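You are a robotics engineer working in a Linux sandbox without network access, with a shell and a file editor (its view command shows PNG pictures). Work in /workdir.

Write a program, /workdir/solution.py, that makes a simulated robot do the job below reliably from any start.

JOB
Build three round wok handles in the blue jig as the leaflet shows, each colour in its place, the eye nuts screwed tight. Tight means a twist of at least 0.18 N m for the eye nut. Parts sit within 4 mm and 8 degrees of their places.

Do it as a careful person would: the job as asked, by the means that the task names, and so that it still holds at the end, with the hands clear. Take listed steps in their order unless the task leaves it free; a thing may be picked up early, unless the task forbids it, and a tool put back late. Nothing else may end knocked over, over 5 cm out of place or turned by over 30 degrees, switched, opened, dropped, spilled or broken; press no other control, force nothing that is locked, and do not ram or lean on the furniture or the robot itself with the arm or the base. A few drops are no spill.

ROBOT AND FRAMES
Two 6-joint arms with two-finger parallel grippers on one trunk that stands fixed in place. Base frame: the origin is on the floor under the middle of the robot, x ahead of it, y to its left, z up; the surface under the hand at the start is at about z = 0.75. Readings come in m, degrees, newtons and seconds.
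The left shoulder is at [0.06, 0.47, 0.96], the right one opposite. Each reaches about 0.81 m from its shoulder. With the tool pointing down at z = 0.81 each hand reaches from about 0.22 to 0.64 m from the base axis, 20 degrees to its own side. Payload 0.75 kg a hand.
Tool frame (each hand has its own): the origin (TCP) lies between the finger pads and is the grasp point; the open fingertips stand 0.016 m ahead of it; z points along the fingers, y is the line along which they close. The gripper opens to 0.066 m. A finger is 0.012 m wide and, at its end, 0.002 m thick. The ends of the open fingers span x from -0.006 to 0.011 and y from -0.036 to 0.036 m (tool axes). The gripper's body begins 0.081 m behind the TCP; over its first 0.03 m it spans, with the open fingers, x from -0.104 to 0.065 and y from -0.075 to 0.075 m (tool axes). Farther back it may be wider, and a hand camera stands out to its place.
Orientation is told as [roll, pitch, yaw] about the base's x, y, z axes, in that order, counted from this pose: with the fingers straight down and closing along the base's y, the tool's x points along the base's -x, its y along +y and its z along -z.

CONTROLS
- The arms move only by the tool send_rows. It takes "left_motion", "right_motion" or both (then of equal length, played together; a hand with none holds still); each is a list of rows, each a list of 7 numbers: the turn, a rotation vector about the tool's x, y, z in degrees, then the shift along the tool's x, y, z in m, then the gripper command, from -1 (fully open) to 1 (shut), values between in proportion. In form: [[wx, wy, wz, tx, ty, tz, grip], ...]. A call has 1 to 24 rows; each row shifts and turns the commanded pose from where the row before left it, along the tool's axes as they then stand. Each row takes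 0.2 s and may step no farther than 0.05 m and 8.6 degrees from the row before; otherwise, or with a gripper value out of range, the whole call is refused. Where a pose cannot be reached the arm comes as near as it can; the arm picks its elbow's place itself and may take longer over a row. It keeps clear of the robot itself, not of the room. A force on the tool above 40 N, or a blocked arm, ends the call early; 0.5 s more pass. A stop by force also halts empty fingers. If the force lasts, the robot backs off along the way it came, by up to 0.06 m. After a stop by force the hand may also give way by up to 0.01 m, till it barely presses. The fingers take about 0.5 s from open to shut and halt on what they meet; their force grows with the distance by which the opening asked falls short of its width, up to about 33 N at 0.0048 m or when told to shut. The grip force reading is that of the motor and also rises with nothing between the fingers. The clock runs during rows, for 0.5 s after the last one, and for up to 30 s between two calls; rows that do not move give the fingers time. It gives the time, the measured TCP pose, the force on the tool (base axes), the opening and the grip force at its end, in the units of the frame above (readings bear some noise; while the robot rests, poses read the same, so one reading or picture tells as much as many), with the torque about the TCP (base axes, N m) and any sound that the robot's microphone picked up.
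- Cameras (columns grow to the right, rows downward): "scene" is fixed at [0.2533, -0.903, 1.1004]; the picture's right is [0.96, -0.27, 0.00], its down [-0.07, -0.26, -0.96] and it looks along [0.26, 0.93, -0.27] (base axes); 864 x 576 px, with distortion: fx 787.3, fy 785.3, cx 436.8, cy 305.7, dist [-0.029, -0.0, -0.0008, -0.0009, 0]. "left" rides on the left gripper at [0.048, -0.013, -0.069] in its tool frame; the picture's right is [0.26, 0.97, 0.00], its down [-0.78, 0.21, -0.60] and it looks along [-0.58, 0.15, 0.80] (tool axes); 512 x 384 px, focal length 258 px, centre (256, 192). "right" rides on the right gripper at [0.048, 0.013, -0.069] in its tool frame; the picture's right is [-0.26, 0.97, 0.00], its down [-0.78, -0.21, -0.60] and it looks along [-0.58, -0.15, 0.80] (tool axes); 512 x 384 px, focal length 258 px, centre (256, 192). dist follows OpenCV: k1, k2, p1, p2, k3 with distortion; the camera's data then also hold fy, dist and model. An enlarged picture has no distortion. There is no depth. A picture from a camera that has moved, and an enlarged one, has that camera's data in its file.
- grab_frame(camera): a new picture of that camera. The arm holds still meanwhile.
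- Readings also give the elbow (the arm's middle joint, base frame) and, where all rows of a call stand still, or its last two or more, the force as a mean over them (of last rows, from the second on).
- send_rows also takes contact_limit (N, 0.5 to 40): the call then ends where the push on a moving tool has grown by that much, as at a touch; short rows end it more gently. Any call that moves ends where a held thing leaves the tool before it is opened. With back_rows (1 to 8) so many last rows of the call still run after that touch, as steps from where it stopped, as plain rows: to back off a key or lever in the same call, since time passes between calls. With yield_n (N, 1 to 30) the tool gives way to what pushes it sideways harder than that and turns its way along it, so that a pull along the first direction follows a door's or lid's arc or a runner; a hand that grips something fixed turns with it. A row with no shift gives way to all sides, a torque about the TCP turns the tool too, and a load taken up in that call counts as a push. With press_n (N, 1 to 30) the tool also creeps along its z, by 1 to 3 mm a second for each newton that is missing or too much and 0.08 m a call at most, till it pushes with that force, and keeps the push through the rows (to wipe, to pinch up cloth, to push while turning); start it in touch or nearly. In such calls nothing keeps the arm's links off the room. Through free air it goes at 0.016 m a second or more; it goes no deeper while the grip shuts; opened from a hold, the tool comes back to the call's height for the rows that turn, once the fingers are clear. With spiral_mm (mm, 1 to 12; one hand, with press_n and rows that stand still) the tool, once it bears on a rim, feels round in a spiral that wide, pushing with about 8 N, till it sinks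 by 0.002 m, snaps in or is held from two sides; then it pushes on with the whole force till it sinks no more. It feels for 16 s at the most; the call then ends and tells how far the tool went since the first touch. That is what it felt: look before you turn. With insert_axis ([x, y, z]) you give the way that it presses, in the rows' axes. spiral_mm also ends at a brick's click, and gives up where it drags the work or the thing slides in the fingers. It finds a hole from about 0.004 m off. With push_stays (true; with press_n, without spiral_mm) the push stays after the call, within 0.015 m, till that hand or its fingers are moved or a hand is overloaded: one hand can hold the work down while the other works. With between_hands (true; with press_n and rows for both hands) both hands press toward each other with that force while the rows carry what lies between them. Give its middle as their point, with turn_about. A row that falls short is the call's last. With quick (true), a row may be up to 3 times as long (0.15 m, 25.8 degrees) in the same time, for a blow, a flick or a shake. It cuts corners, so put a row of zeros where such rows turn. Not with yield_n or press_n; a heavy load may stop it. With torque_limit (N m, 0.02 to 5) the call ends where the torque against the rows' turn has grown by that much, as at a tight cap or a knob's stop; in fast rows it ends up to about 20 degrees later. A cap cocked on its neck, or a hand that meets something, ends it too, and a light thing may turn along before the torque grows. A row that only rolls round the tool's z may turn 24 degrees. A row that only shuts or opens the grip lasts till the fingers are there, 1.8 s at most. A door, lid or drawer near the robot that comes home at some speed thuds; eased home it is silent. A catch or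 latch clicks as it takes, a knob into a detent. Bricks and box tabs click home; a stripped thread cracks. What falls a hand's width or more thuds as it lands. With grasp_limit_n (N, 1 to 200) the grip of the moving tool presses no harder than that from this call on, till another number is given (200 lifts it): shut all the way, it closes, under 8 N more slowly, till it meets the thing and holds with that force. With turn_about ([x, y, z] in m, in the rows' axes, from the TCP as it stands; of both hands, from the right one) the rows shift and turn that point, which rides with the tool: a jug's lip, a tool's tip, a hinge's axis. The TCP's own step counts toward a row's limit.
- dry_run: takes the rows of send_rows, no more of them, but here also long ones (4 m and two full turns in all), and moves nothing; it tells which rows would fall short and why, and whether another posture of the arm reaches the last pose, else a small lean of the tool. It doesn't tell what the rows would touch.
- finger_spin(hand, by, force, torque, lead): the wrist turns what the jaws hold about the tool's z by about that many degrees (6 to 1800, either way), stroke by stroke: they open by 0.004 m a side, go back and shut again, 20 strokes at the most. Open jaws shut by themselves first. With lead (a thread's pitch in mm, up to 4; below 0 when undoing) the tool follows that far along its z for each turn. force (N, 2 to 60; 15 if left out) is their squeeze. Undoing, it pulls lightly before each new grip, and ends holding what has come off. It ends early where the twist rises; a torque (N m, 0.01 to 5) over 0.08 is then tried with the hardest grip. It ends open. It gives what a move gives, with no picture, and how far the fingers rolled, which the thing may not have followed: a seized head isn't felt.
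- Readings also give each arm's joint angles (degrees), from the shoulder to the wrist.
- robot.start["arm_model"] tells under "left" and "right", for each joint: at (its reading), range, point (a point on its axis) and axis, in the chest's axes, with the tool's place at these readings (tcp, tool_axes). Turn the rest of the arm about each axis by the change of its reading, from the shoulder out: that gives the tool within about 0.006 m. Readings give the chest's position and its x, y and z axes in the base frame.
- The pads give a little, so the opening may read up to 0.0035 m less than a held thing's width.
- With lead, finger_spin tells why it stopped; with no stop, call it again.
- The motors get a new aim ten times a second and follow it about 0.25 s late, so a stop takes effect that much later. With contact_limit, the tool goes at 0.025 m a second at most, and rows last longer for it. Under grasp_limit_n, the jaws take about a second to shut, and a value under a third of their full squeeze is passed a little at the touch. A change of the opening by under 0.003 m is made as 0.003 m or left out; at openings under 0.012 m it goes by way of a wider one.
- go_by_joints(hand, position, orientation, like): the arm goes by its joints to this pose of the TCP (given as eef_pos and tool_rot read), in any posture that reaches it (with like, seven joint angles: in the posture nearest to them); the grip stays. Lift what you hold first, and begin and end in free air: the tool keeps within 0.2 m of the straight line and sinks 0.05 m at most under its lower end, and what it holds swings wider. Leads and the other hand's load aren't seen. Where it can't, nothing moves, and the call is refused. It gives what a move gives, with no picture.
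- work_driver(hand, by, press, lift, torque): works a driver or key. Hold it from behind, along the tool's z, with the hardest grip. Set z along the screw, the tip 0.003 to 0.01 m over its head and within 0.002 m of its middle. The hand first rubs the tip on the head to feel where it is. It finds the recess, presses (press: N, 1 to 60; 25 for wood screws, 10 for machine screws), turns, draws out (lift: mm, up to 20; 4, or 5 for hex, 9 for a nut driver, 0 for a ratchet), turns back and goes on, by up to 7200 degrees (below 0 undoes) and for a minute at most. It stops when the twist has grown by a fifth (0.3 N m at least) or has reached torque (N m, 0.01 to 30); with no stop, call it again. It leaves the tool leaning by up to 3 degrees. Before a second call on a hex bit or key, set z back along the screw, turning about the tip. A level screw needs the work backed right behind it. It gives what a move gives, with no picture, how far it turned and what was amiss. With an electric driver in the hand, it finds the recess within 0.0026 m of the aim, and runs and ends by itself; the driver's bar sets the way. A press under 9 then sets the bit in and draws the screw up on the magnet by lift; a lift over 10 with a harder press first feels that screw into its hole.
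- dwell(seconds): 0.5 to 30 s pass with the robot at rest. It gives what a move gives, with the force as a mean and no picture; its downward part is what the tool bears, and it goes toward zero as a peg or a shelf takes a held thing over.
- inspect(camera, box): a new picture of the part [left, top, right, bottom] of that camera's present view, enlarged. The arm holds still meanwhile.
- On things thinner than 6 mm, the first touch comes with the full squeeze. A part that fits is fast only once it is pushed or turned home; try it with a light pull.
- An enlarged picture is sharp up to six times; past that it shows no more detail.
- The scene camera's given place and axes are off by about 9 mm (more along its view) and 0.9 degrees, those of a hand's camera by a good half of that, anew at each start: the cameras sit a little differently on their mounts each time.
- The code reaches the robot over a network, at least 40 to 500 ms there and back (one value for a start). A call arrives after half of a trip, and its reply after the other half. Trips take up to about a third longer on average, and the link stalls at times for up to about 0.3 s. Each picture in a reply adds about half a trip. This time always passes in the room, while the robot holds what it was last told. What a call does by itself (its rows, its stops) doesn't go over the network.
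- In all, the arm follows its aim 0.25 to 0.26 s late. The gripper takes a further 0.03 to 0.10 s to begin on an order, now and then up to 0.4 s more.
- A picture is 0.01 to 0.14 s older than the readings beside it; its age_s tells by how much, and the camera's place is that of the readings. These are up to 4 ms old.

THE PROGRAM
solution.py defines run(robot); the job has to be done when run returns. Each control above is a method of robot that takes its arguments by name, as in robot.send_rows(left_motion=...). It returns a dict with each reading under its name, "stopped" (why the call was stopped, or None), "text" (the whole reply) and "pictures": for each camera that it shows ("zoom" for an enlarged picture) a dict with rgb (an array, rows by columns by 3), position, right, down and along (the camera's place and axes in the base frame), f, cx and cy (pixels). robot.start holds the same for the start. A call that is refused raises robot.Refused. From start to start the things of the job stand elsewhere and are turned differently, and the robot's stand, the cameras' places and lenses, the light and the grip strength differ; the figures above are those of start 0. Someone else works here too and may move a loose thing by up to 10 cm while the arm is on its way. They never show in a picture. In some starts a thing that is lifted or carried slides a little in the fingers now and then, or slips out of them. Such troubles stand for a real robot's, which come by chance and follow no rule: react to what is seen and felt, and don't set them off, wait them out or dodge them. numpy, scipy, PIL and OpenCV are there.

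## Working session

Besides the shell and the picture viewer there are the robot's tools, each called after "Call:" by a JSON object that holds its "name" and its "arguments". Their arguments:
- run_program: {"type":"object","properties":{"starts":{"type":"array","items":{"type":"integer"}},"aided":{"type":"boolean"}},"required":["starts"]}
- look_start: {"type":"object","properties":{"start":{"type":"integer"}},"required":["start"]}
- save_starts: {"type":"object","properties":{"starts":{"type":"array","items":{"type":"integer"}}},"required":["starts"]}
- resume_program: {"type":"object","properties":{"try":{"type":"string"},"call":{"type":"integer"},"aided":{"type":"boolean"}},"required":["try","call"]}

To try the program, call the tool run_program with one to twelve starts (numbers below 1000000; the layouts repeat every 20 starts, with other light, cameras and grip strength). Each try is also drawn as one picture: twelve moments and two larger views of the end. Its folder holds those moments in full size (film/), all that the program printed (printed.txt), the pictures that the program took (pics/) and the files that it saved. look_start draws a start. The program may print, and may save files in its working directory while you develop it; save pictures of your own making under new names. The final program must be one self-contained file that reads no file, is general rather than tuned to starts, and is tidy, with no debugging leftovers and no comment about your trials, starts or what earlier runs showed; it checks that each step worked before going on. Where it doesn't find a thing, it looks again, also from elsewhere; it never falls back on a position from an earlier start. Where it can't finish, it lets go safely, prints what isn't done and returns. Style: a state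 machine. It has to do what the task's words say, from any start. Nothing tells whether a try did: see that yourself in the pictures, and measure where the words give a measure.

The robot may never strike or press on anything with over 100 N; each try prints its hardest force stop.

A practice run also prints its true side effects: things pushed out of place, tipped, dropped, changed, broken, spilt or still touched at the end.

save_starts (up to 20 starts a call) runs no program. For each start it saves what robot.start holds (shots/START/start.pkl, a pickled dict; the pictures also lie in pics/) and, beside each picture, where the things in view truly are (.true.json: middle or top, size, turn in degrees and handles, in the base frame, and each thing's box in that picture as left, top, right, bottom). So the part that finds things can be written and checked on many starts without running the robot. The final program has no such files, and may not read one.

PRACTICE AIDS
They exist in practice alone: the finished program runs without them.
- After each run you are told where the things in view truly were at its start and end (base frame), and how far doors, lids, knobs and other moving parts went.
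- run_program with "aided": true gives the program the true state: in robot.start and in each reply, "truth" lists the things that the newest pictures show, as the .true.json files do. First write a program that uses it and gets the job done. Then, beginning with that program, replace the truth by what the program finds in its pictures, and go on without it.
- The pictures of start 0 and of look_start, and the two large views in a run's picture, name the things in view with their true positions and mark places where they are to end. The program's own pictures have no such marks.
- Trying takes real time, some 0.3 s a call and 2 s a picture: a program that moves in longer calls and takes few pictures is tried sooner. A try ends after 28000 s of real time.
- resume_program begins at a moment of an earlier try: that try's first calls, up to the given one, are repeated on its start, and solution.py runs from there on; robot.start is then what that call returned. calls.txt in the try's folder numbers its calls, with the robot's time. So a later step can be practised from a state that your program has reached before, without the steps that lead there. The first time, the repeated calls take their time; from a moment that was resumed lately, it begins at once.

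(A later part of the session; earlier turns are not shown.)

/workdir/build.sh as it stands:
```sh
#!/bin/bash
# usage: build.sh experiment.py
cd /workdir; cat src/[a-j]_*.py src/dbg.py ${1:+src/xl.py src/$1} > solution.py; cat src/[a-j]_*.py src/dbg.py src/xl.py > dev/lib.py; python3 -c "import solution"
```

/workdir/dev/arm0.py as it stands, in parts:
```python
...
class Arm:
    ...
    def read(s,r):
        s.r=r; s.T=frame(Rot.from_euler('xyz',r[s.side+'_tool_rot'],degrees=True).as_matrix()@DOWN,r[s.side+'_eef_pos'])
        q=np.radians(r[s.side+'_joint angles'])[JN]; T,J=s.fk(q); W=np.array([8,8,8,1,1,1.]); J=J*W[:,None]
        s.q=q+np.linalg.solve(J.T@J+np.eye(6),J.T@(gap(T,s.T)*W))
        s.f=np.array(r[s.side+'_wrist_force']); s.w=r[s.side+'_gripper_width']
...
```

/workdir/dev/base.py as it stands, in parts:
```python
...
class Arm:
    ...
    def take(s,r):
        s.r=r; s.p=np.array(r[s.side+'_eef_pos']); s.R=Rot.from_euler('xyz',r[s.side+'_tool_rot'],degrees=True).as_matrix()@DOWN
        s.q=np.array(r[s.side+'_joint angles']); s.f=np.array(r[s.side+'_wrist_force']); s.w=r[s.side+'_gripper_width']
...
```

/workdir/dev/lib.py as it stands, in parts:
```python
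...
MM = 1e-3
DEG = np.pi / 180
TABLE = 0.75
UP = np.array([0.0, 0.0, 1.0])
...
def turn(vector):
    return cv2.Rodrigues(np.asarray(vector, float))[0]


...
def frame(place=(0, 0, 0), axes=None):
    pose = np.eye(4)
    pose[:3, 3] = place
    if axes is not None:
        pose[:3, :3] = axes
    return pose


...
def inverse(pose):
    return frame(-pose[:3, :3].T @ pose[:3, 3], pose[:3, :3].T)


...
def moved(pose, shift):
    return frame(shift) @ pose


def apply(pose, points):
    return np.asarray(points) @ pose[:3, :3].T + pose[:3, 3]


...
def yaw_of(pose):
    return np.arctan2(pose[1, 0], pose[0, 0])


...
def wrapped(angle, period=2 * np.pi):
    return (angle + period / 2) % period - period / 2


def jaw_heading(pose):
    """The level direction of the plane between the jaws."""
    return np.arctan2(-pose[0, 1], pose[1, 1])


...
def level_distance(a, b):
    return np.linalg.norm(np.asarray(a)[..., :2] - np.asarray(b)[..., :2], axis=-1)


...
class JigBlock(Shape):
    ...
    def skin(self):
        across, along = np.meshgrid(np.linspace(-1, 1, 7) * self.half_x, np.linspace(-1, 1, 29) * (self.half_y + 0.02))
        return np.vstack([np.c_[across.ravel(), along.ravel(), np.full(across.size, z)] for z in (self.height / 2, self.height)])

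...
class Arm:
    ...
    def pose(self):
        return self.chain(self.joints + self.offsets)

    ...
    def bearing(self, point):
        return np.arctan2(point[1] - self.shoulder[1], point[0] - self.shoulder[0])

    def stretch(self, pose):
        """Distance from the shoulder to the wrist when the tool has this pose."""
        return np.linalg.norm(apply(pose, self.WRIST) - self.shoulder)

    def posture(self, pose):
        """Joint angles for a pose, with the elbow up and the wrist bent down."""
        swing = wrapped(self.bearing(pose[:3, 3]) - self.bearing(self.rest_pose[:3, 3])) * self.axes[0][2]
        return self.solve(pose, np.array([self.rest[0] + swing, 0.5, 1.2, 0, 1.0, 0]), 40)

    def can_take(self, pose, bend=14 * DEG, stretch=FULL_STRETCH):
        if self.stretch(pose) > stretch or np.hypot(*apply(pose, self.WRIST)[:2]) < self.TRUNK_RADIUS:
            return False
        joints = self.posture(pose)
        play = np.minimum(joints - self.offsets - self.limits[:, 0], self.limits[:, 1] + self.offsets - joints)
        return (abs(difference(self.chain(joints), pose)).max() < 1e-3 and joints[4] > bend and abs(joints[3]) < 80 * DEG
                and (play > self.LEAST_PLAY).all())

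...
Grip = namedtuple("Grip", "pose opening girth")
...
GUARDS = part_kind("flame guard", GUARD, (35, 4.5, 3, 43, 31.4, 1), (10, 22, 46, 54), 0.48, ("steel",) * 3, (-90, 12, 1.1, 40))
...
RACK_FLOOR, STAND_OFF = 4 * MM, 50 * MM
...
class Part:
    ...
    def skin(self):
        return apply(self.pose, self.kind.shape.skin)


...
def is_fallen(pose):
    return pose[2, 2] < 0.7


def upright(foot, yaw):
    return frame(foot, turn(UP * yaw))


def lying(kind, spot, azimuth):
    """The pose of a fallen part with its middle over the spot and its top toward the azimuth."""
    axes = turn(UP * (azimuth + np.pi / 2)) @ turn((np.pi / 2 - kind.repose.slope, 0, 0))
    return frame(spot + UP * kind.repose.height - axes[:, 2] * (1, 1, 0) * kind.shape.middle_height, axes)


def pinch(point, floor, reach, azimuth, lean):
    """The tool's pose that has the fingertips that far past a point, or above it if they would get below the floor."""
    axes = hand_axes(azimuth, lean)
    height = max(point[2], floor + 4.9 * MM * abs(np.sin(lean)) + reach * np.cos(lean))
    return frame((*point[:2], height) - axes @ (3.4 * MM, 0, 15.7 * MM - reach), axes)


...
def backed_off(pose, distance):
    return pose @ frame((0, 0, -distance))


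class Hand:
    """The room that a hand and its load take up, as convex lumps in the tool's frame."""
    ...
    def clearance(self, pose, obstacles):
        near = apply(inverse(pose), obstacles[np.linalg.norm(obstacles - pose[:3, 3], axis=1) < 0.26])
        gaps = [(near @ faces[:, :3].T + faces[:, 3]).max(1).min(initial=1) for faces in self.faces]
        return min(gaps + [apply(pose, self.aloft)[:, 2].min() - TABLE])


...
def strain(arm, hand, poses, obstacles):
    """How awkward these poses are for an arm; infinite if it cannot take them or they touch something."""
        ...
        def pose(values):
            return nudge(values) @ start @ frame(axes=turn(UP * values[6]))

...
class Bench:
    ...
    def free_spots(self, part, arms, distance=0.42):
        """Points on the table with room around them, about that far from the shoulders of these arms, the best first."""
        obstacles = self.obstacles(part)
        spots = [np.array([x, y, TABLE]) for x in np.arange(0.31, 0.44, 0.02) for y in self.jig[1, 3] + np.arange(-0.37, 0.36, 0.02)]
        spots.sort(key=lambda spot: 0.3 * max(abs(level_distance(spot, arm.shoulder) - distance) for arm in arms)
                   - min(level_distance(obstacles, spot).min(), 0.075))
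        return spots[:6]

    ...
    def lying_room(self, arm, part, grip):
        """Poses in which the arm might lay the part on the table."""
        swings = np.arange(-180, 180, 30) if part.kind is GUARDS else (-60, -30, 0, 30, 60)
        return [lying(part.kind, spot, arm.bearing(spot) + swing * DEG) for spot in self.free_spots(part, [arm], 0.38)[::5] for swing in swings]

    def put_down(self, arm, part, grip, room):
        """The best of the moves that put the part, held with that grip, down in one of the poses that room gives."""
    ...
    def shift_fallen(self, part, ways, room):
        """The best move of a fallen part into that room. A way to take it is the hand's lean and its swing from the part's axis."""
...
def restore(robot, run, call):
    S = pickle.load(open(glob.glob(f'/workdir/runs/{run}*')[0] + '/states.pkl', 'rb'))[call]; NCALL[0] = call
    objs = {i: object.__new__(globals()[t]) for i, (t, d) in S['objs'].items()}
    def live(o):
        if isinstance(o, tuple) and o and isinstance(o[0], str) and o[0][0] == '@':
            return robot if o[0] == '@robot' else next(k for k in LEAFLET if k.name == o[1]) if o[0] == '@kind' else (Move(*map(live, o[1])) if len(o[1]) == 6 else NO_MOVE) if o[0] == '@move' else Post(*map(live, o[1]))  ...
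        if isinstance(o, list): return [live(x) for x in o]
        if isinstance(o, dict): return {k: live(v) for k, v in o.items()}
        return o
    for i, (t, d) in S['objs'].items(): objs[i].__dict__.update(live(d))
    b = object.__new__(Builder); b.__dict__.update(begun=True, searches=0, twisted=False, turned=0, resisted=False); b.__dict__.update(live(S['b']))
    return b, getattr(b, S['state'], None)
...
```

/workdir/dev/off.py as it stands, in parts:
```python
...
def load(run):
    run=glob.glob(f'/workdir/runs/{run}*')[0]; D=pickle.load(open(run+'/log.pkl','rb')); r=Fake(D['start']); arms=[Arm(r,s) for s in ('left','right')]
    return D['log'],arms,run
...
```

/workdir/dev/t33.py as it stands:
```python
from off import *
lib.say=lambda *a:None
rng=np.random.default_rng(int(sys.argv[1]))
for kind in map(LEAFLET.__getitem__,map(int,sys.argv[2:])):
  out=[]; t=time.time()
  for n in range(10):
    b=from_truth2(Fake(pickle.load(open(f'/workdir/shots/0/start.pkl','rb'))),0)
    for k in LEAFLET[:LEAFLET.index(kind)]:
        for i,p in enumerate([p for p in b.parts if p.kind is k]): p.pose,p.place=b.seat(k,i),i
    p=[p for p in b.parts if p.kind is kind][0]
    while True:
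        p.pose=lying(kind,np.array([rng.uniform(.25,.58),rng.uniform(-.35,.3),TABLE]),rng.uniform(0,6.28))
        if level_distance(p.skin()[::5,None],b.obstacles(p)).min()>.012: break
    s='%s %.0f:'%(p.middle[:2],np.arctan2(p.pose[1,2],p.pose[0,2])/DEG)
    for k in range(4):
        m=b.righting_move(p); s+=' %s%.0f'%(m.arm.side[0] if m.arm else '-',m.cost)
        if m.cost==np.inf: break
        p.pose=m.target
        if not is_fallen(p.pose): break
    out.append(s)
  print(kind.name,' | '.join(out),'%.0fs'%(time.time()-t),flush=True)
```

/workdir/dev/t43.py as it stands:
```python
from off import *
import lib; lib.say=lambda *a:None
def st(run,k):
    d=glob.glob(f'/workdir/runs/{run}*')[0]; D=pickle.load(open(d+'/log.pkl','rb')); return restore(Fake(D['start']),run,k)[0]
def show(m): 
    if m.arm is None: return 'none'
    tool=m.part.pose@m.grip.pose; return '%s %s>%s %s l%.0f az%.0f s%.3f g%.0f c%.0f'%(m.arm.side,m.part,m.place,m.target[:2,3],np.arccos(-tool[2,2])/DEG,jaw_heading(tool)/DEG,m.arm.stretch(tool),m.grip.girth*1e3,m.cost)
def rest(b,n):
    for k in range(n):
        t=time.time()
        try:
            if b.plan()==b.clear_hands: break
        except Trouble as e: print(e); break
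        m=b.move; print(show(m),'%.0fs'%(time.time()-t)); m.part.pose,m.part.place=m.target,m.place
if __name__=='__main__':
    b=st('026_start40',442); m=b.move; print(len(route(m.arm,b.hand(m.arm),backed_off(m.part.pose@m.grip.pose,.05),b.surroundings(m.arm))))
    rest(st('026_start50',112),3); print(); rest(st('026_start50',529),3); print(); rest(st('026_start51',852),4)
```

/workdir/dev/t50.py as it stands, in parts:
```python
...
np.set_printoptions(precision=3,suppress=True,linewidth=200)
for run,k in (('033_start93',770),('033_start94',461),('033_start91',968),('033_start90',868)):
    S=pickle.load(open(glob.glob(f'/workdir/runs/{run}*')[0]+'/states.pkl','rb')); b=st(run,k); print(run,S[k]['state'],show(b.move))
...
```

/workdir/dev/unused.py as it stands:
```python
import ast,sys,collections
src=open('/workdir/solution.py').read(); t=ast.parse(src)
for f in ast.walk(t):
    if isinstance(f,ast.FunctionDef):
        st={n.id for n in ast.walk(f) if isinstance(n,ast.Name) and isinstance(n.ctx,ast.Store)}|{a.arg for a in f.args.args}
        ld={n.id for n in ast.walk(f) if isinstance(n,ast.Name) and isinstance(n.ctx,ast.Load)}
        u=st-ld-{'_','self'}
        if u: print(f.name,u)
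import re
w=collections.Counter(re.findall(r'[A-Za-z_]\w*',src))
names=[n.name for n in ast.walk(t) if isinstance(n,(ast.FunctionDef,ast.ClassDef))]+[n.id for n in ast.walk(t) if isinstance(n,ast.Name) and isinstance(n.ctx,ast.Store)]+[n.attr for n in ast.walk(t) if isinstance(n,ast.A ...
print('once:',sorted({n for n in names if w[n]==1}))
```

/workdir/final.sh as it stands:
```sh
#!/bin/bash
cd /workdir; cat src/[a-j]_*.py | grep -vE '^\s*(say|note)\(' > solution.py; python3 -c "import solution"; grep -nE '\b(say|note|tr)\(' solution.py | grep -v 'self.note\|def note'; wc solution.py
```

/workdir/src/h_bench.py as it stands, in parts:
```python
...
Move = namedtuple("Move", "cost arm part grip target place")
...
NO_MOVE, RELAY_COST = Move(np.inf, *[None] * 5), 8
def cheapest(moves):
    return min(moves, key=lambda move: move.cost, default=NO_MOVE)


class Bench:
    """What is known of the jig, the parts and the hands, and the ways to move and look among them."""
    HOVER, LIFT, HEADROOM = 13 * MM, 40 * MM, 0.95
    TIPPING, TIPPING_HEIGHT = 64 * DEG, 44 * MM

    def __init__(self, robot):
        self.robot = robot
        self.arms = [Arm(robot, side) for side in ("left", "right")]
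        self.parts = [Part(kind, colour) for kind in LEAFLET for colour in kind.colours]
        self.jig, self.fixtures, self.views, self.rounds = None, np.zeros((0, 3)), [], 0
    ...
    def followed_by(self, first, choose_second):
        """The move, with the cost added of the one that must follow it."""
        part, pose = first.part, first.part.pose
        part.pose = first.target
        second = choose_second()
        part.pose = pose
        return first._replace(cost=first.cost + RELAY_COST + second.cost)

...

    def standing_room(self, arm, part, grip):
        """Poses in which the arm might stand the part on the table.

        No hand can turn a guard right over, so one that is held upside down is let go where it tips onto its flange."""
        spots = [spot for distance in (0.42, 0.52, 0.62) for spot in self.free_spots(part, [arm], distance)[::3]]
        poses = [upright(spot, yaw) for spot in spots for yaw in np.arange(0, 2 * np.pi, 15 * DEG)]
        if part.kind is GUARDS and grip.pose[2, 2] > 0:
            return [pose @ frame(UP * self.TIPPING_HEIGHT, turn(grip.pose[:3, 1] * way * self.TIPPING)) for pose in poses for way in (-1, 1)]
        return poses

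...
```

View /workdir/v/a.png

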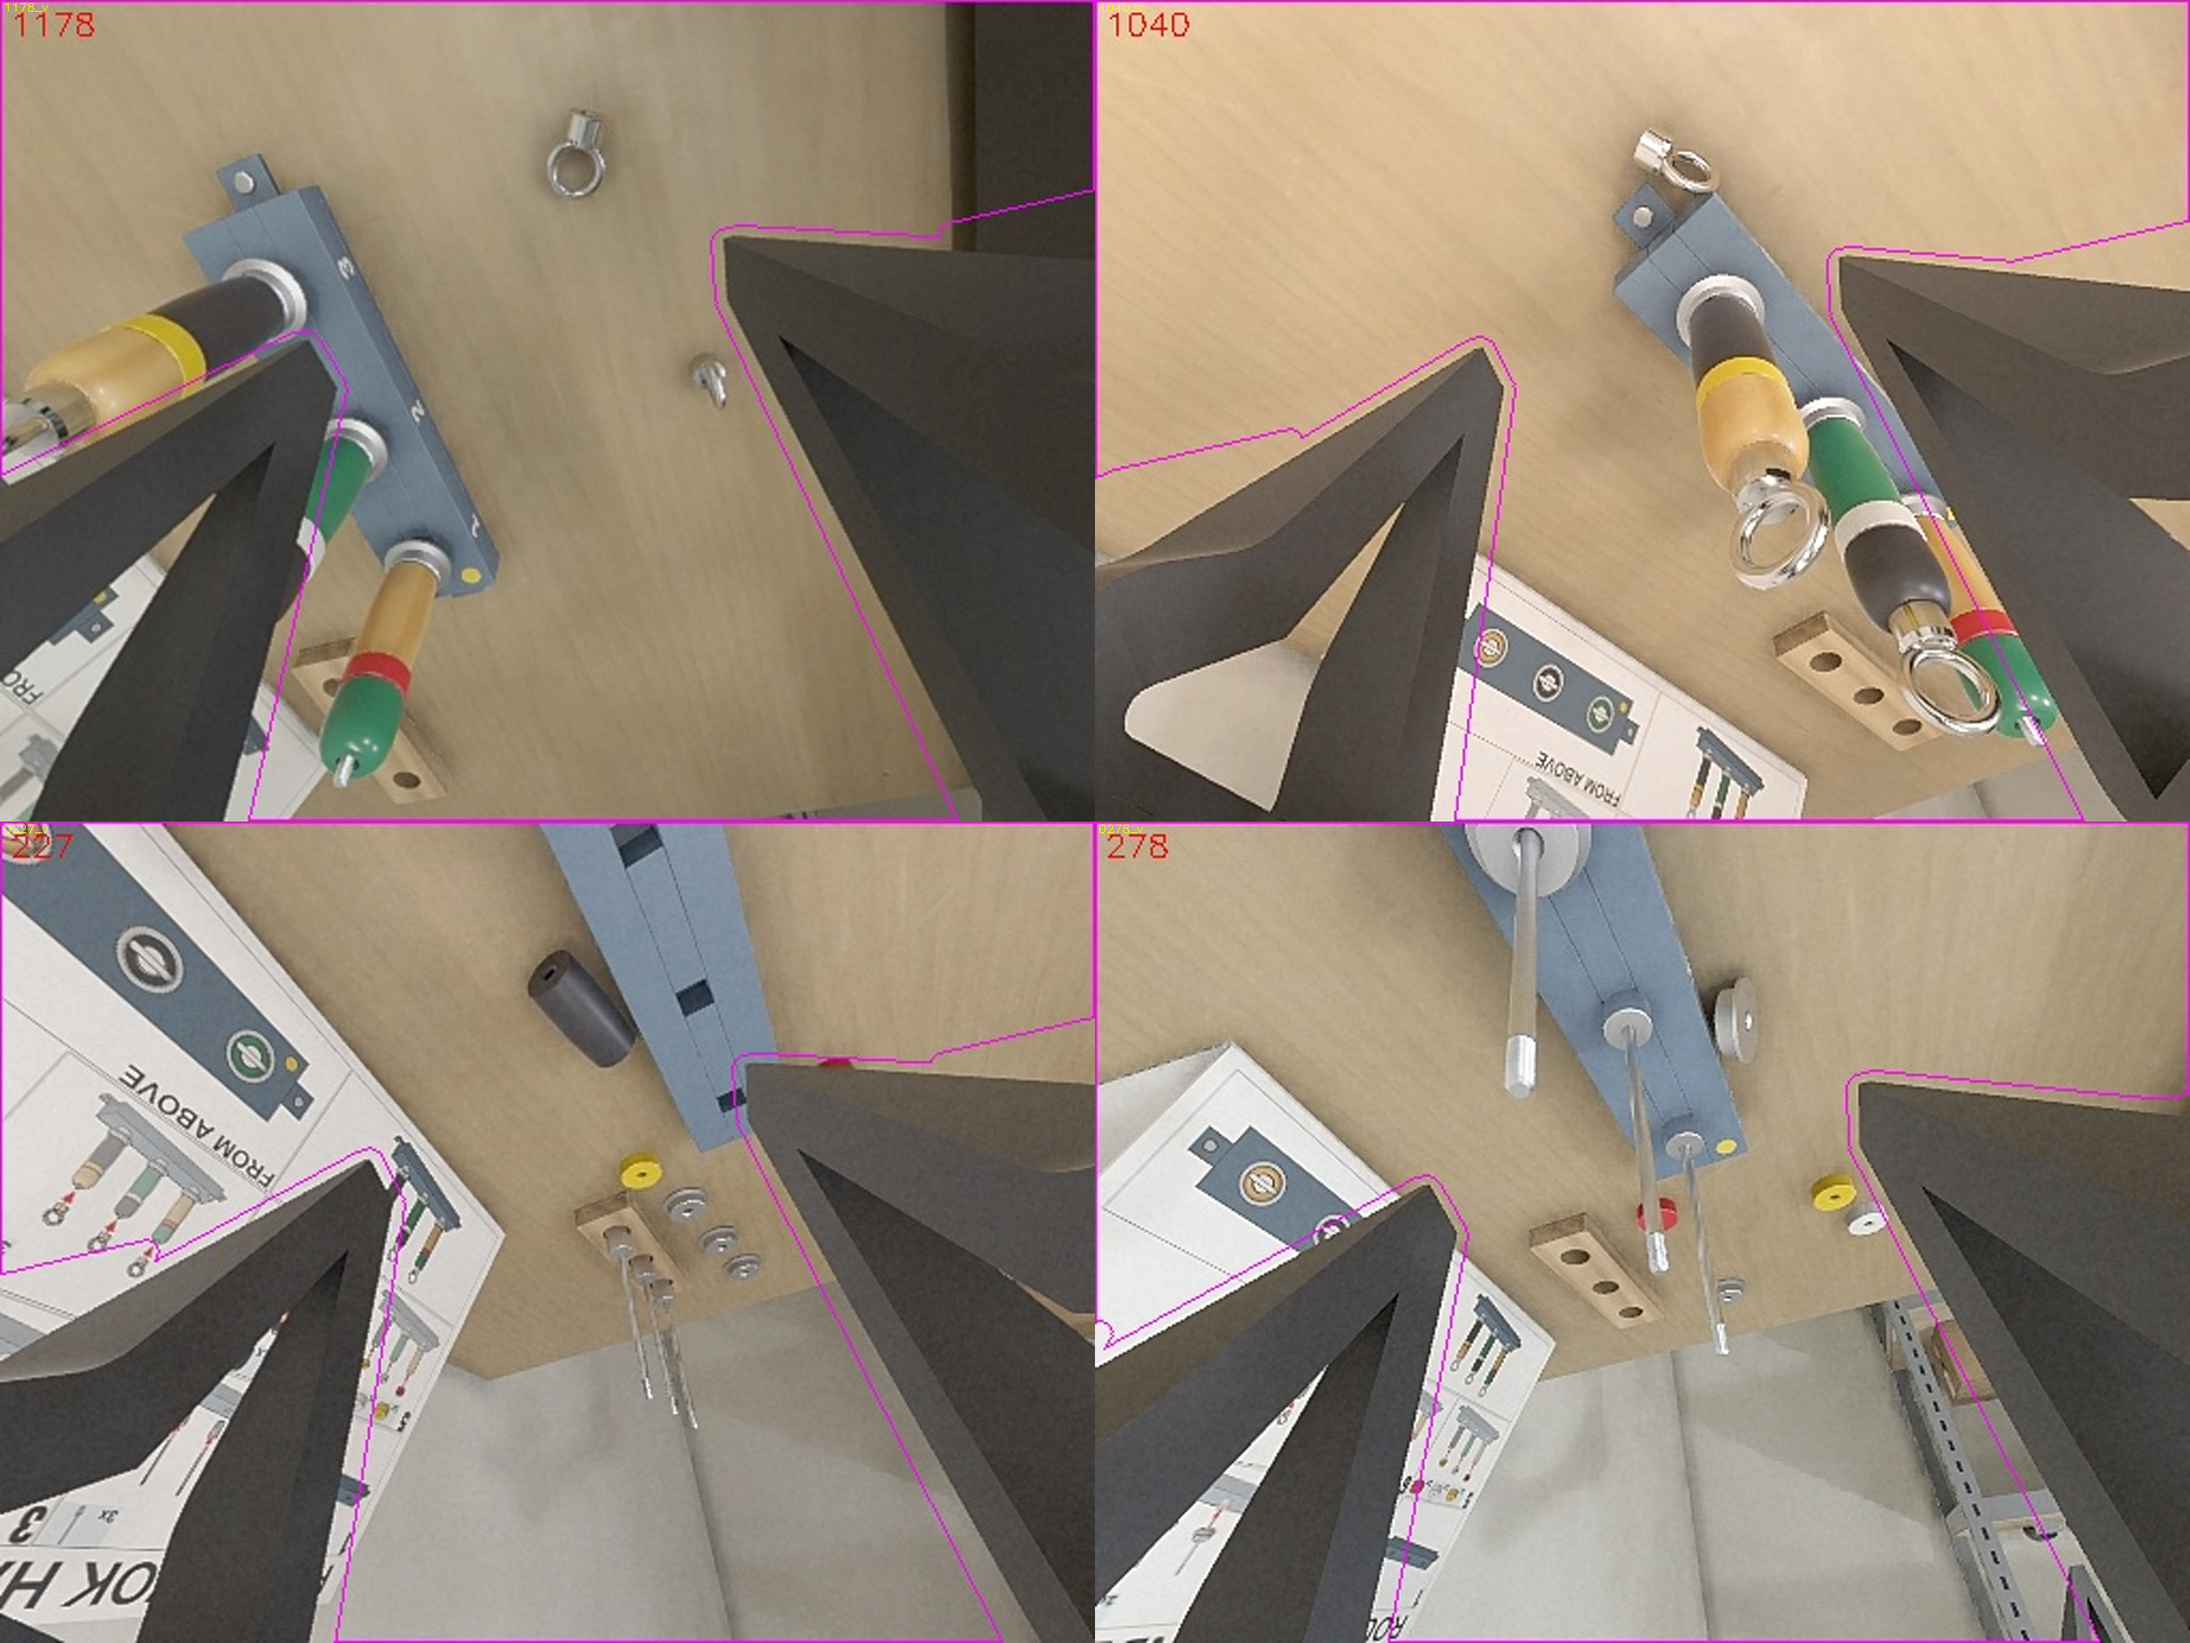

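```bash
cd /workdir && cat > dev/t51.py <<'EOF'
from t43 import *
np.set_printoptions(precision=3,suppress=True,linewidth=200)
run='033_start91'; S=pickle.load(open(glob.glob(f'/workdir/runs/{run}*')[0]+'/states.pkl','rb')); print([(k,S[k]['state']) for k in S if k>1130])
b=st(run,1166); part=[p for p in b.parts if p.pose is not None and is_fallen(p.pose)][0]; print(part,part.pose)
repose,obstacles=part.kind.repose,b.obstacles(part); waist,az=apply(part.pose,UP*repose.waist),yaw_of(part.pose)-np.pi/2; opening=repose.girth+13*MM
for arm in b.arms:
    hand=Hand(arm,opening)
    for lean,swing in list(product((-46,-30,-15,0,15,30,46),(0,180))):
        tool=pinch(waist,TABLE+.5*MM,6*MM,az+swing*DEG,lean*DEG); poses=[tool,moved(tool,UP*b.LIFT),backed_off(tool,STAND_OFF)]
        c=strain(arm,hand,poses,obstacles)
        print(arm.side,lean,swing,'%.1f'%c,'st %.3f tw %.0f gap %.1f'%(arm.stretch(tool),wrapped(jaw_heading(tool)-arm.bearing(tool[:3,3]))/DEG,1e3*min(hand.clearance(p,obstacles) for p in poses)),[bool(arm.can_take(p)) for p in poses],(arm.posture(tool)/DEG).round(), show(b.put_down(arm,part,Grip(inverse(part.pose)@tool,opening,repose.girth),b.lying_room)) if c<np.inf else '')
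EOF
cd dev; python3 t51.py
```

```text
[(1134, 'carry'), (1136, 'set_down'), (1141, 'search_nearby'), (1154, 'search_nearby'), (1166, 'search_nearby'), (1178, 'clear_hands'), (1179, 'report')]
chrome eye nut [[-0.834  0.133  0.535  0.335]
 [ 0.552  0.202  0.809 -0.136]
 [ 0.     0.97  -0.242  0.761]
 [ 0.     0.     0.     1.   ]]
left -46 0 inf st 0.594 tw 120 gap 3.2 [False, False, True] [51. 73. 34. 49. 66. 89.] 
left -46 180 inf st 0.744 tw -59 gap 7.1 [False, False, False] [ 73.  86.  -0. -27. 119. -49.] 
left -30 0 inf st 0.606 tw 120 gap 19.7 [False, False, False] [ 55.  80.  13.  29.  77. 107.] 
left -30 180 inf st 0.713 tw -59 gap 48.9 [False, False, False] [ 71.  85.  -0. -20. 111. -53.] 
left -15 0 inf st 0.626 tw 120 gap 26.0 [False, False, False] [ 59.  79.  11.  13.  84. 115.] 
left -15 180 inf st 0.684 tw -59 gap 46.6 [False, False, False] [ 68.  82.   5. -11. 101. -56.] 
left 0 0 inf st 0.651 tw 120 gap 39.8 [False, False, False] [ 63.  77.  13.   0.  89. 120.] 
left 0 180 inf st 0.654 tw -60 gap 40.0 [False, False, False] [ 64.  77.  14.  -0.  89. -59.] 
left 15 0 inf st 0.680 tw 120 gap 57.2 [False, False, False] [ 68.  76.  17. -11.  95. 123.] 
left 15 180 inf st 0.629 tw -60 gap 28.2 [False, False, False] [ 60.  86.  -4.  13.  91. -63.] 
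left 30 0 inf st 0.710 tw 120 gap 38.9 [False, False, False] [ 71.  74.  22. -21. 100. 124.] 
left 30 180 inf st 0.608 tw -60 gap 21.3 [False, False, False] [ 55.  84.   3.  28.  81. -70.] 
left 46 0 inf st 0.741 tw 121 gap 13.0 [False, False, False] [ 75.  74.  28. -31. 103. 125.] 
left 46 180 inf st 0.594 tw -60 gap 13.0 [False, False, True] [ 51.  73.  33.  49.  66. -90.] 
right -46 0 inf st 0.613 tw 6 gap 3.2 [False, False, False] [ 52.  78.  24.  -4. 124.  -5.] 
right -46 180 inf st 0.311 tw -174 gap 7.1 [False, False, False] [ 48.  31. 129. 167.  27.   6.] 
right -30 0 18.9 st 0.565 tw 6 gap 19.7 [True, True, True] [52. 60. 53. -2. 96. -4.] right chrome eye nut>None [ 0.373 -0.283] l30 az57 s0.565 g29 c0
right -30 180 inf st 0.351 tw -174 gap 48.9 [False, False, False] [ 49.  29. 120.  72.   4. 102.] 
right -15 0 0.0 st 0.515 tw 6 gap 26.0 [True, True, True] [51. 47. 75. -1. 73. -5.] right chrome eye nut>None [ 0.354 -0.264] l15 az57 s0.515 g29 c0
right -15 180 inf st 0.400 tw -174 gap 46.6 [False, False, False] [ 50.  31. 108.   4.  26. 170.] 
right 0 0 0.0 st 0.461 tw 6 gap 39.8 [True, True, True] [51. 38. 92. -0. 50. -6.] right chrome eye nut>None [ 0.354 -0.264] l0 az57 s0.461 g29 c0
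right 0 180 inf st 0.454 tw -174 gap 40.0 [False, False, False] [ 51.  37.  94.   0.  49. 174.] 
right 15 0 0.0 st 0.407 tw 6 gap 57.2 [True, True, True] [ 50.  31. 107.   4.  27.  -9.] right chrome eye nut>None [ 0.354 -0.264] l15 az57 s0.407 g29 c0
right 15 180 inf st 0.508 tw -174 gap 28.2 [False, False, False] [ 51.  46.  77.  -1.  72. 175.] 
right 30 0 inf st 0.357 tw 6 gap 38.9 [False, False, False] [ 49.  29. 119.  55.   4. -61.] 
right 30 180 inf st 0.559 tw -174 gap 21.3 [False, False, False] [ 52.  58.  56.  -2.  95. 176.] 
right 46 0 inf st 0.315 tw 6 gap 13.0 [False, False, False] [ 48.  31. 129. -14. -26.   7.] 
right 46 180 inf st 0.608 tw -174 gap 13.0 [False, False, False] [ 52.  75.  28.  -4. 122. 175.] 
```

```bash
cd /workdir && cat > dev/t52.py <<'EOF'
from t43 import *
np.set_printoptions(precision=3,suppress=True,linewidth=200)
run='033_start91'
b=st(run,1166); part=[p for p in b.parts if p.pose is not None and is_fallen(p.pose)][0]
arm=b.arms[1]
first=b.shift_fallen(part, list(product((-30, -15, 0, 15, 30, 42), (0,180))), b.lying_room); print(show(first)); part.pose=first.target
repose,obstacles=part.kind.repose,b.obstacles(part); waist,az=apply(part.pose,UP*repose.waist),yaw_of(part.pose)-np.pi/2; opening=repose.girth+13*MM
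print([b.free_spots(part,[arm],d)[::3] for d in (.42,.52,.62)])
hand=Hand(arm,opening)
for lean in (43,46,49):
    tool=pinch(waist,TABLE+.5*MM,6*MM,az,-lean*DEG); poses=[tool,moved(tool,UP*b.LIFT),backed_off(tool,STAND_OFF)]
    print(lean,'pick %.1f'%strain(arm,hand,poses,obstacles))
    g=inverse(part.pose)@tool; t=time.time()
    for x in np.arange(.23,.66,.06):
        row=[]
        for y in np.arange(-.45,.2,.06):
            cs=[]
            for yaw in np.arange(0,2*np.pi,15*DEG):
                T=upright((x,y,TABLE),yaw)@g; cs.append(strain(arm,hand,[T,moved(T,UP*.025),backed_off(T,STAND_OFF)],obstacles))
            row.append(min(cs))
        print('%.2f'%x,np.round(row))
    print('lean after',np.arccos(-T[2,2])/DEG,time.time()-t)
EOF
cd dev; python3 t52.py
```

```text
right chrome eye nut>None [ 0.354 -0.264] l0 az57 s0.461 g29 c0
[[array([ 0.31 , -0.133,  0.75 ]), array([ 0.41 , -0.233,  0.75 ])], [array([ 0.39 , -0.073,  0.75 ]), array([ 0.37 , -0.053,  0.75 ])], [array([0.37 , 0.067, 0.75 ]), array([0.31 , 0.107, 0.75 ])]]
43 pick inf
0.23 [inf inf  9.  8.  7.  8.  7.  7. inf inf inf]
0.29 [ 8.  8.  8.  7.  7.  7.  7. 13. 11. inf  8.]
0.35 [ 7.  7.  7.  7.  7.  7.  7.  9.  7. inf inf]
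0.41 [ 7.  7.  7.  8.  7.  7.  7. 23. inf inf inf]
0.47 [ 7.  7.  7.  7.  8. inf inf inf inf inf inf]
0.53 [ 7.  7.  7.  7.  7. inf inf inf inf inf inf]
0.59 [ 7.  7.  7.  7.  7.  7. 20. inf inf inf inf]
0.65 [ 7.  6.  7.  6.  7.  8. inf inf inf inf inf]
lean after 60.99999999999999 3.6978366374969482
46 pick inf
0.23 [inf  6.  5.  3.  3.  3.  3.  3. inf inf  4.]
0.29 [ 4.  4.  3.  3.  3.  3.  3.  6.  5. inf  5.]
0.35 [ 3.  3.  3.  3.  3.  3.  3.  9.  4. inf  3.]
0.41 [ 3.  3.  3.  3.  3.  3.  3. 22.  5.  2.  4.]
0.47 [ 3.  3.  3.  3.  3. inf inf inf inf inf inf]
0.53 [ 3.  3.  3.  3.  3. inf inf inf inf inf inf]
0.59 [ 3.  3.  3.  2.  2.  3. 10. inf inf inf inf]
0.65 [ 3.  2.  3.  2.  2.  4. inf inf inf inf inf]
lean after 57.99999999999999 3.8708102703094482
49 pick inf
0.23 [inf  4.  3.  2.  2.  2.  2.  2. 13.  7.  1.]
0.29 [ 3.  2.  2.  2.  2.  2.  2.  7.  5. 15.  4.]
0.35 [2. 1. 2. 2. 2. 1. 2. 8. 4. 8. 3.]
0.41 [ 2.  2.  2.  1.  2.  1.  2. 21.  5.  1.  4.]
0.47 [ 2.  2.  2.  1.  1. inf inf inf inf inf inf]
0.53 [ 2.  2.  1.  1.  2. inf inf inf inf inf inf]
0.59 [ 2.  1.  1.  1.  1.  2.  9. inf inf inf inf]
0.65 [ 1.  1.  1.  1.  1.  4.  1. inf inf inf inf]
lean after 54.999999999999986 3.851011037826538
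```

```bash
cd /workdir && cat > dev/t52.py <<'EOF'
from t43 import *
np.set_printoptions(precision=3,suppress=True,linewidth=200)
run='033_start91'
b=st(run,1166); part=[p for p in b.parts if p.pose is not None and is_fallen(p.pose)][0]
arm=b.arms[1]
repose,obstacles=part.kind.repose,b.obstacles(part); opening=repose.girth+13*MM; hand=Hand(arm,opening)
for T in b.lying_room(arm,part,None):
  waist,az=apply(T,UP*repose.waist),yaw_of(T)-np.pi/2
  for lean in (43,46):
    tool=pinch(waist,TABLE+.5*MM,6*MM,az,-lean*DEG); poses=[tool,moved(tool,UP*b.LIFT),backed_off(tool,STAND_OFF)]
    print(waist,'%.0f'%(az/DEG),lean,'pick %.1f'%strain(arm,hand,poses,obstacles),'st %.3f tw %.0f gap %.1f'%(arm.stretch(tool),wrapped(jaw_heading(tool)-arm.bearing(tool[:3,3]))/DEG,1e3*min(hand.clearance(p,obstacles) for p in poses)),[bool(arm.can_take(p)) for p in poses],(arm.posture(tool)/DEG).round())
EOF
cd dev; python3 t52.py
```

```text
[ 0.375 -0.255  0.755] -25 43 pick 1.4 st 0.475 tw -58 gap 15.2 [True, True, True] [19. 47. 88. 29. 80. 30.]
[ 0.375 -0.255  0.755] -25 46 pick 4.3 st 0.481 tw -58 gap 7.1 [True, True, True] [18. 49. 86. 30. 83. 29.]
[ 0.375 -0.253  0.755] 5 43 pick 0.3 st 0.517 tw -29 gap 15.2 [True, True, True] [27. 53. 74. 15. 93. 17.]
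[ 0.375 -0.253  0.755] 5 46 pick 3.5 st 0.525 tw -29 gap 7.1 [True, True, True] [26. 56. 71. 15. 97. 17.]
[ 0.374 -0.25   0.755] 35 43 pick inf st 0.532 tw 0 gap -7.2 [True, True, True] [35. 56. 69.  0. 99. -0.]
[ 0.374 -0.25   0.755] 35 46 pick inf st 0.540 tw 0 gap -12.6 [True, True, True] [ 35.  58.  65.   0. 103.  -0.]
[ 0.372 -0.248  0.755] 65 43 pick 4.7 st 0.517 tw 29 gap 5.7 [True, True, True] [ 43.  53.  74. -15.  93. -17.]
[ 0.372 -0.248  0.755] 65 46 pick 5.7 st 0.525 tw 29 gap 5.0 [True, True, True] [ 44.  56.  71. -15.  97. -17.]
[ 0.37  -0.248  0.755] -265 43 pick 1.4 st 0.475 tw 58 gap 15.2 [True, True, True] [ 51.  47.  88. -29.  80. -30.]
[ 0.37  -0.248  0.755] -265 46 pick 4.3 st 0.481 tw 58 gap 7.1 [True, True, True] [ 52.  49.  86. -30.  83. -29.]
[ 0.395 -0.276  0.755] -29 43 pick 1.4 st 0.481 tw -58 gap 15.2 [True, True, True] [15. 48. 86. 29. 81. 30.]
[ 0.395 -0.276  0.755] -29 46 pick 4.3 st 0.487 tw -58 gap 7.1 [True, True, True] [14. 50. 84. 30. 84. 30.]
[ 0.395 -0.273  0.755] 1 43 pick 0.4 st 0.523 tw -29 gap 15.2 [True, True, True] [22. 54. 72. 15. 95. 17.]
[ 0.395 -0.273  0.755] 1 46 pick 4.2 st 0.531 tw -29 gap 7.1 [True, True, True] [22. 57. 69. 15. 98. 17.]
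[ 0.395 -0.27   0.755] 31 43 pick 23.5 st 0.538 tw 0 gap 1.4 [True, True, True] [ 31.  57.  66.   0. 100.  -0.]
[ 0.395 -0.27   0.755] 31 46 pick inf st 0.546 tw 0 gap -2.9 [True, True, True] [ 31.  59.  63.   0. 104.  -0.]
[ 0.393 -0.268  0.755] 61 43 pick inf st 0.523 tw 29 gap -23.5 [True, True, True] [ 39.  54.  72. -15.  95. -17.]
[ 0.393 -0.268  0.755] 61 46 pick inf st 0.531 tw 29 gap -27.6 [True, True, True] [ 39.  57.  69. -15.  98. -17.]
[ 0.39  -0.268  0.755] -269 43 pick 1.4 st 0.481 tw 58 gap 15.2 [True, True, True] [ 47.  48.  86. -29.  81. -31.]
[ 0.39  -0.268  0.755] -269 46 pick 4.3 st 0.487 tw 58 gap 7.1 [True, True, True] [ 47.  50.  84. -30.  84. -30.]
```

```bash
cd /workdir && python3 - <<'EOF'
p='src/h_bench.py'; s=open(p).read()
i=s.index('    def standing_room(self, arm, part, grip):')
new='''    def takes(self, arm, part, pose, ways):
        """The grips, each with its cost, by which the arm can take the part where it lies in that pose."""
        repose, obstacles = part.kind.repose, self.obstacles(part)
        waist, azimuth, opening = apply(pose, UP * repose.waist), yaw_of(pose) - np.pi / 2, repose.girth + 13 * MM
        hand = Hand(arm, opening)
        for lean, swing in ways:
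            tool = pinch(waist, TABLE + 0.5 * MM, 6 * MM, azimuth + swing * DEG, lean * DEG)
            cost = strain(arm, hand, [tool, moved(tool, UP * self.LIFT), backed_off(tool, STAND_OFF)], obstacles)
            if cost < np.inf:
                yield cost + abs(lean) / 60, Grip(inverse(pose) @ tool, opening, repose.girth)

    def standing_room(self, arm, part, grip):
        """Poses in which the arm might stand the part on the table.

        No hand can turn a guard right over, so one that is held upside down is let go where it tips onto its flange."""
        spots = [spot for distance in (0.42, 0.52, 0.62) for spot in self.free_spots(part, [arm], distance)[::3]]
        poses = [upright(spot, yaw) for spot in spots for yaw in np.arange(0, 2 * np.pi, 15 * DEG)]
        if part.kind is GUARDS and grip.pose[2, 2] > 0:
            tippings = [frame(UP * self.TIPPING_HEIGHT, turn(grip.pose[:3, 1] * way * self.TIPPING)) for way in (-1, 1)]
            return [pose @ tipping for pose in poses for tipping in tippings]
        return poses

    def lying_room(self, arm, part, grip):
        """Poses in which the arm might lay the part on the table: if there are any, those from which it can stand it up."""
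        swings = np.radians(range(-180, 180, 30) if part.kind is GUARDS else range(-60, 61, 30))
        spots = self.free_spots(part, [arm], 0.38)[::5]
        poses = [lying(part.kind, spot, arm.bearing(spot) + swing) for spot in spots for swing in swings]
        return [pose for pose in poses if any(cost < RELAY_COST for cost, _ in self.takes(arm, part, pose, steep_ways(part.kind)))] or poses

    def put_down(self, arm, part, grip, room):
        """The best of the moves that put the part, held with that grip, down in one of the poses that room gives."""
        hand, obstacles, moves = Hand(arm, grip.opening), self.obstacles(part), []
        for target in room(arm, part, grip):
            tool = target @ grip.pose
            cost = strain(arm, hand, [tool, moved(tool, UP * 25 * MM), backed_off(tool, STAND_OFF)], obstacles)
            if cost < np.inf and level_distance(apply(target, part.kind.shape.skin[::7])[:, None], obstacles).min() > 15 * MM:
                moves.append(Move(cost, arm, part, grip, target, None))
        return cheapest(moves)

    def shift_fallen(self, part, ways, room):
        """The best move of a fallen part, taken in one of these ways, into that room."""
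        moves = []
        for arm in self.arms:
            for cost, grip in sorted(self.takes(arm, part, part.pose, ways), key=lambda take: take[0])[:4]:
                move = self.put_down(arm, part, grip, room)
                moves.append(move._replace(cost=move.cost + cost))
        return cheapest(moves)

    def righting_move(self, part):
        """The move that stands a fallen part up, or that first lays it where this is easier."""
        def stand_up():
            return self.shift_fallen(part, steep_ways(part.kind), self.standing_room)

        best = stand_up()
        if part.kind.repose.reversible:
            pose, part.pose = part.pose, part.pose @ frame(UP * part.kind.shape.height, turn((0, np.pi, 0)))
            other = stand_up()
            best, part.pose = (other, part.pose) if other.cost < best.cost else (best, pose)
        if best.cost > 2 * RELAY_COST:
            first = self.shift_fallen(part, all_ways(part.kind), self.lying_room)
            if first.cost < np.inf:
                best = cheapest([best, self.followed_by(first, stand_up)])
        return best


'''
s=s[:i]+new
s=s.replace('''class Bench:
''','''def all_ways(kind):
    """The ways to take a fallen part: the hand's lean and its swing from the part's axis, in degrees."""
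    return list(product((-30, -15, 0, 15, 30, 42), range(0, 360, 15 if kind is GUARDS else 180)))


def steep_ways(kind):
    """The ways to take a fallen part that let the hand stand it up."""
    if kind is GUARDS:
        return [(-46, swing) for swing in range(0, 360, 15)]
    return [(sign * lean, swing) for lean in (43, 46, 49) for sign, swing in ((-1, 0), (1, 180))]


class Bench:
''')
open(p,'w').write(s)
EOF
tail -c 100 src_bak7/h_bench.py | cat -A | tail -4; cd dev; (python3 t33.py 1 1 2 5 > /tmp/old.txt; ) ; cd ..; ./build.sh x13.py; cd dev; python3 t33.py 1 1 2 5 > /tmp/new.txt; cat /tmp/old.txt; echo; cat /tmp/new.txt
python3 - <<'EOF'
from t43 import *
b=st('033_start91',1166); rest(b,3)
EOF
```

```text
inf:$
                best = cheapest([best, self.followed_by(first, stand_up)])$
        return best$
flame guard [0.42 0.27] 52: l6 l2 | [0.26 0.14] -166: l5 l2 | [ 0.32 -0.18] -90: r10 r2 r3 r3 | [ 0.34 -0.03] -7: r12 r2 r2 r2 | [0.57 0.12] -165: l24 l5 l2 | [ 0.26 -0.01] 165: l8 l2 | [0.27 0.07] -53: l7 l2 | [ 0.42 -0.02] -89: l11 l2 | [0.3  0.18] -114: l5 l2 | [ 0.51 -0.23] -71: r17 r9 r2 r2 33s
long grip [ 0.31 -0.3 ] -52: r4 | [0.53 0.22] 170: l16 l2 | [ 0.34 -0.35] -128: r2 | [0.32 0.07] -70: r2 | [ 0.57 -0.25] 174: -inf | [0.26 0.09] -29: l15 l7 | [0.33 0.15] 76: r2 | [ 0.52 -0.31] -63: r6 | [ 0.3  -0.11] 114: r3 | [ 0.48 -0.23] 143: r10 24s
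eye nut [ 0.25 -0.18] 152: r24 r8 | [0.28 0.06] 137: r21 r10 | [0.36 0.  ] 71: r25 r17 | [ 0.58 -0.19] 92: r21 r10 | [ 0.27 -0.18] -85: l19 l8 | [ 0.48 -0.27] 135: r13 | [0.39 0.08] 164: l22 l8 | [0.44 0.2 ] -99: l19 l9 | [ 0.37 -0.06] 132: r16 | [ 0.29 -0.22] 102: r7 22s

flame guard [0.42 0.27] 52: l6 l2 | [0.26 0.14] -166: l5 l2 | [ 0.32 -0.18] -90: r10 r2 r3 r3 | [ 0.34 -0.03] -7: r12 r2 r2 r2 | [0.57 0.12] -165: l24 l5 l2 | [ 0.26 -0.01] 165: l8 l2 | [0.27 0.07] -53: l7 l2 | [ 0.42 -0.02] -89: l11 l2 | [0.3  0.18] -114: l5 l2 | [ 0.51 -0.23] -71: r17 r9 r2 r2 35s
long grip [ 0.31 -0.3 ] -52: r4 | [0.53 0.22] 170: l16 l2 | [ 0.34 -0.35] -128: r2 | [0.32 0.07] -70: r2 | [ 0.57 -0.25] 174: r16 l2 | [0.26 0.09] -29: l15 l7 | [0.33 0.15] 76: r2 | [ 0.52 -0.31] -63: r6 | [ 0.3  -0.11] 114: r3 | [ 0.48 -0.23] 143: r10 25s
eye nut [ 0.25 -0.18] 152: r24 r8 | [0.28 0.06] 137: r21 r10 | [0.36 0.  ] 71: r19 r10 | [ 0.58 -0.19] 92: r21 r10 | [ 0.27 -0.18] -85: l19 l8 | [ 0.48 -0.27] 135: r13 | [0.39 0.08] 164: l22 l8 | [0.44 0.2 ] -99: l19 l9 | [ 0.37 -0.06] 132: r16 | [ 0.29 -0.22] 102: r7 23s
right chrome eye nut>None [ 0.35 -0.25] l0 az57 s0.461 g29 c16 1s
right chrome eye nut>None [ 0.41 -0.23] l46 az5 s0.525 g29 c7 1s
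right chrome eye nut>1 [ 0.5  -0.02] l28 az60 s0.340 g5 c5 0s
```

```bash
cd /workdir && python3 - <<'EOF'
p='src/h_bench.py'; s=open(p).read(); open(p,'w').write(s.rstrip('\n')+'\n')
EOF
head -c 60 src/i_job.py | cat -A | head -4; ./final.sh; awk 'length>140 {print FILENAME": "FNR": "length}' solution.py; python3 dev/unused.py; grep -n -B3 '^# -----' solution.py | cut -c1-80 | head -50
```

```text
# ---------------------------------------------------------- 1937 12373 98031 solution.py
edges {'spacing', 'eye'}
edges {'eye'}
edges {'eye'}
edges {'spacing', 'eye'}
lying_room {'grip'}
once: ['__str__', 'run']
15-FINGERS_DOWN = np.diag([-1.0, 1.0, -1.0])
16-
17-
18:# ---------------------------------------------------------------- geometry
--
109-    return np.linalg.norm(np.asarray(a)[..., :2] - np.asarray(b)[..., :2], a
110-
111-
112:# ---------------------------------------------------------------- shapes
--
279-CROWN = Turned([(r, z - 39) for r, z in END.profile / MM] + [(3, -9), (3, -1
280-
281-
282:# ---------------------------------------------------------------- pictures
--
452-    return view.camera @ pose, np.nan_to_num(fit.support[0])
453-
454-
455:# ---------------------------------------------------------------- arms
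--
670-        return frame(point - sight * distance - axes @ self.mount[:3, 3], ax
671-
672-
673:# ---------------------------------------------------------------- calibrati
--
763-    return adopt(values)
764-
765-
766:# ---------------------------------------------------------------- the parts
--
951-    return [b for a, b in zip(best[1], best[1][1:]) if b is goal or abs(diff
952-
953-
954:# ---------------------------------------------------------------- finding t
--
1113-    return pose, support
1114-
1115-
1116:# ---------------------------------------------------------------- the benc
--
1432-            if first.cost < np.inf:
1433-                best = cheapest([best, self.followed_by(first, stand_up)])
1434-        return best
1435:# ---------------------------------------------------------------- the job
```

```bash
cd /workdir && printf '\n\n' >> src/h_bench.py && ./final.sh && cp -r src src_bak8 && sed -n 1,15p solution.py
```

```text
 1939 12373 98033 solution.py
"""Builds three round wok handles in the blue jig, as the leaflet shows."""
from collections import namedtuple
from itertools import combinations, product

import cv2
import numpy as np
from scipy.optimize import least_squares
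from scipy.spatial import ConvexHull
from scipy.spatial.transform import Rotation

MM = 1e-3
DEG = np.pi / 180
TABLE = 0.75
UP = np.array([0.0, 0.0, 1.0])
FINGERS_DOWN = np.diag([-1.0, 1.0, -1.0])
```

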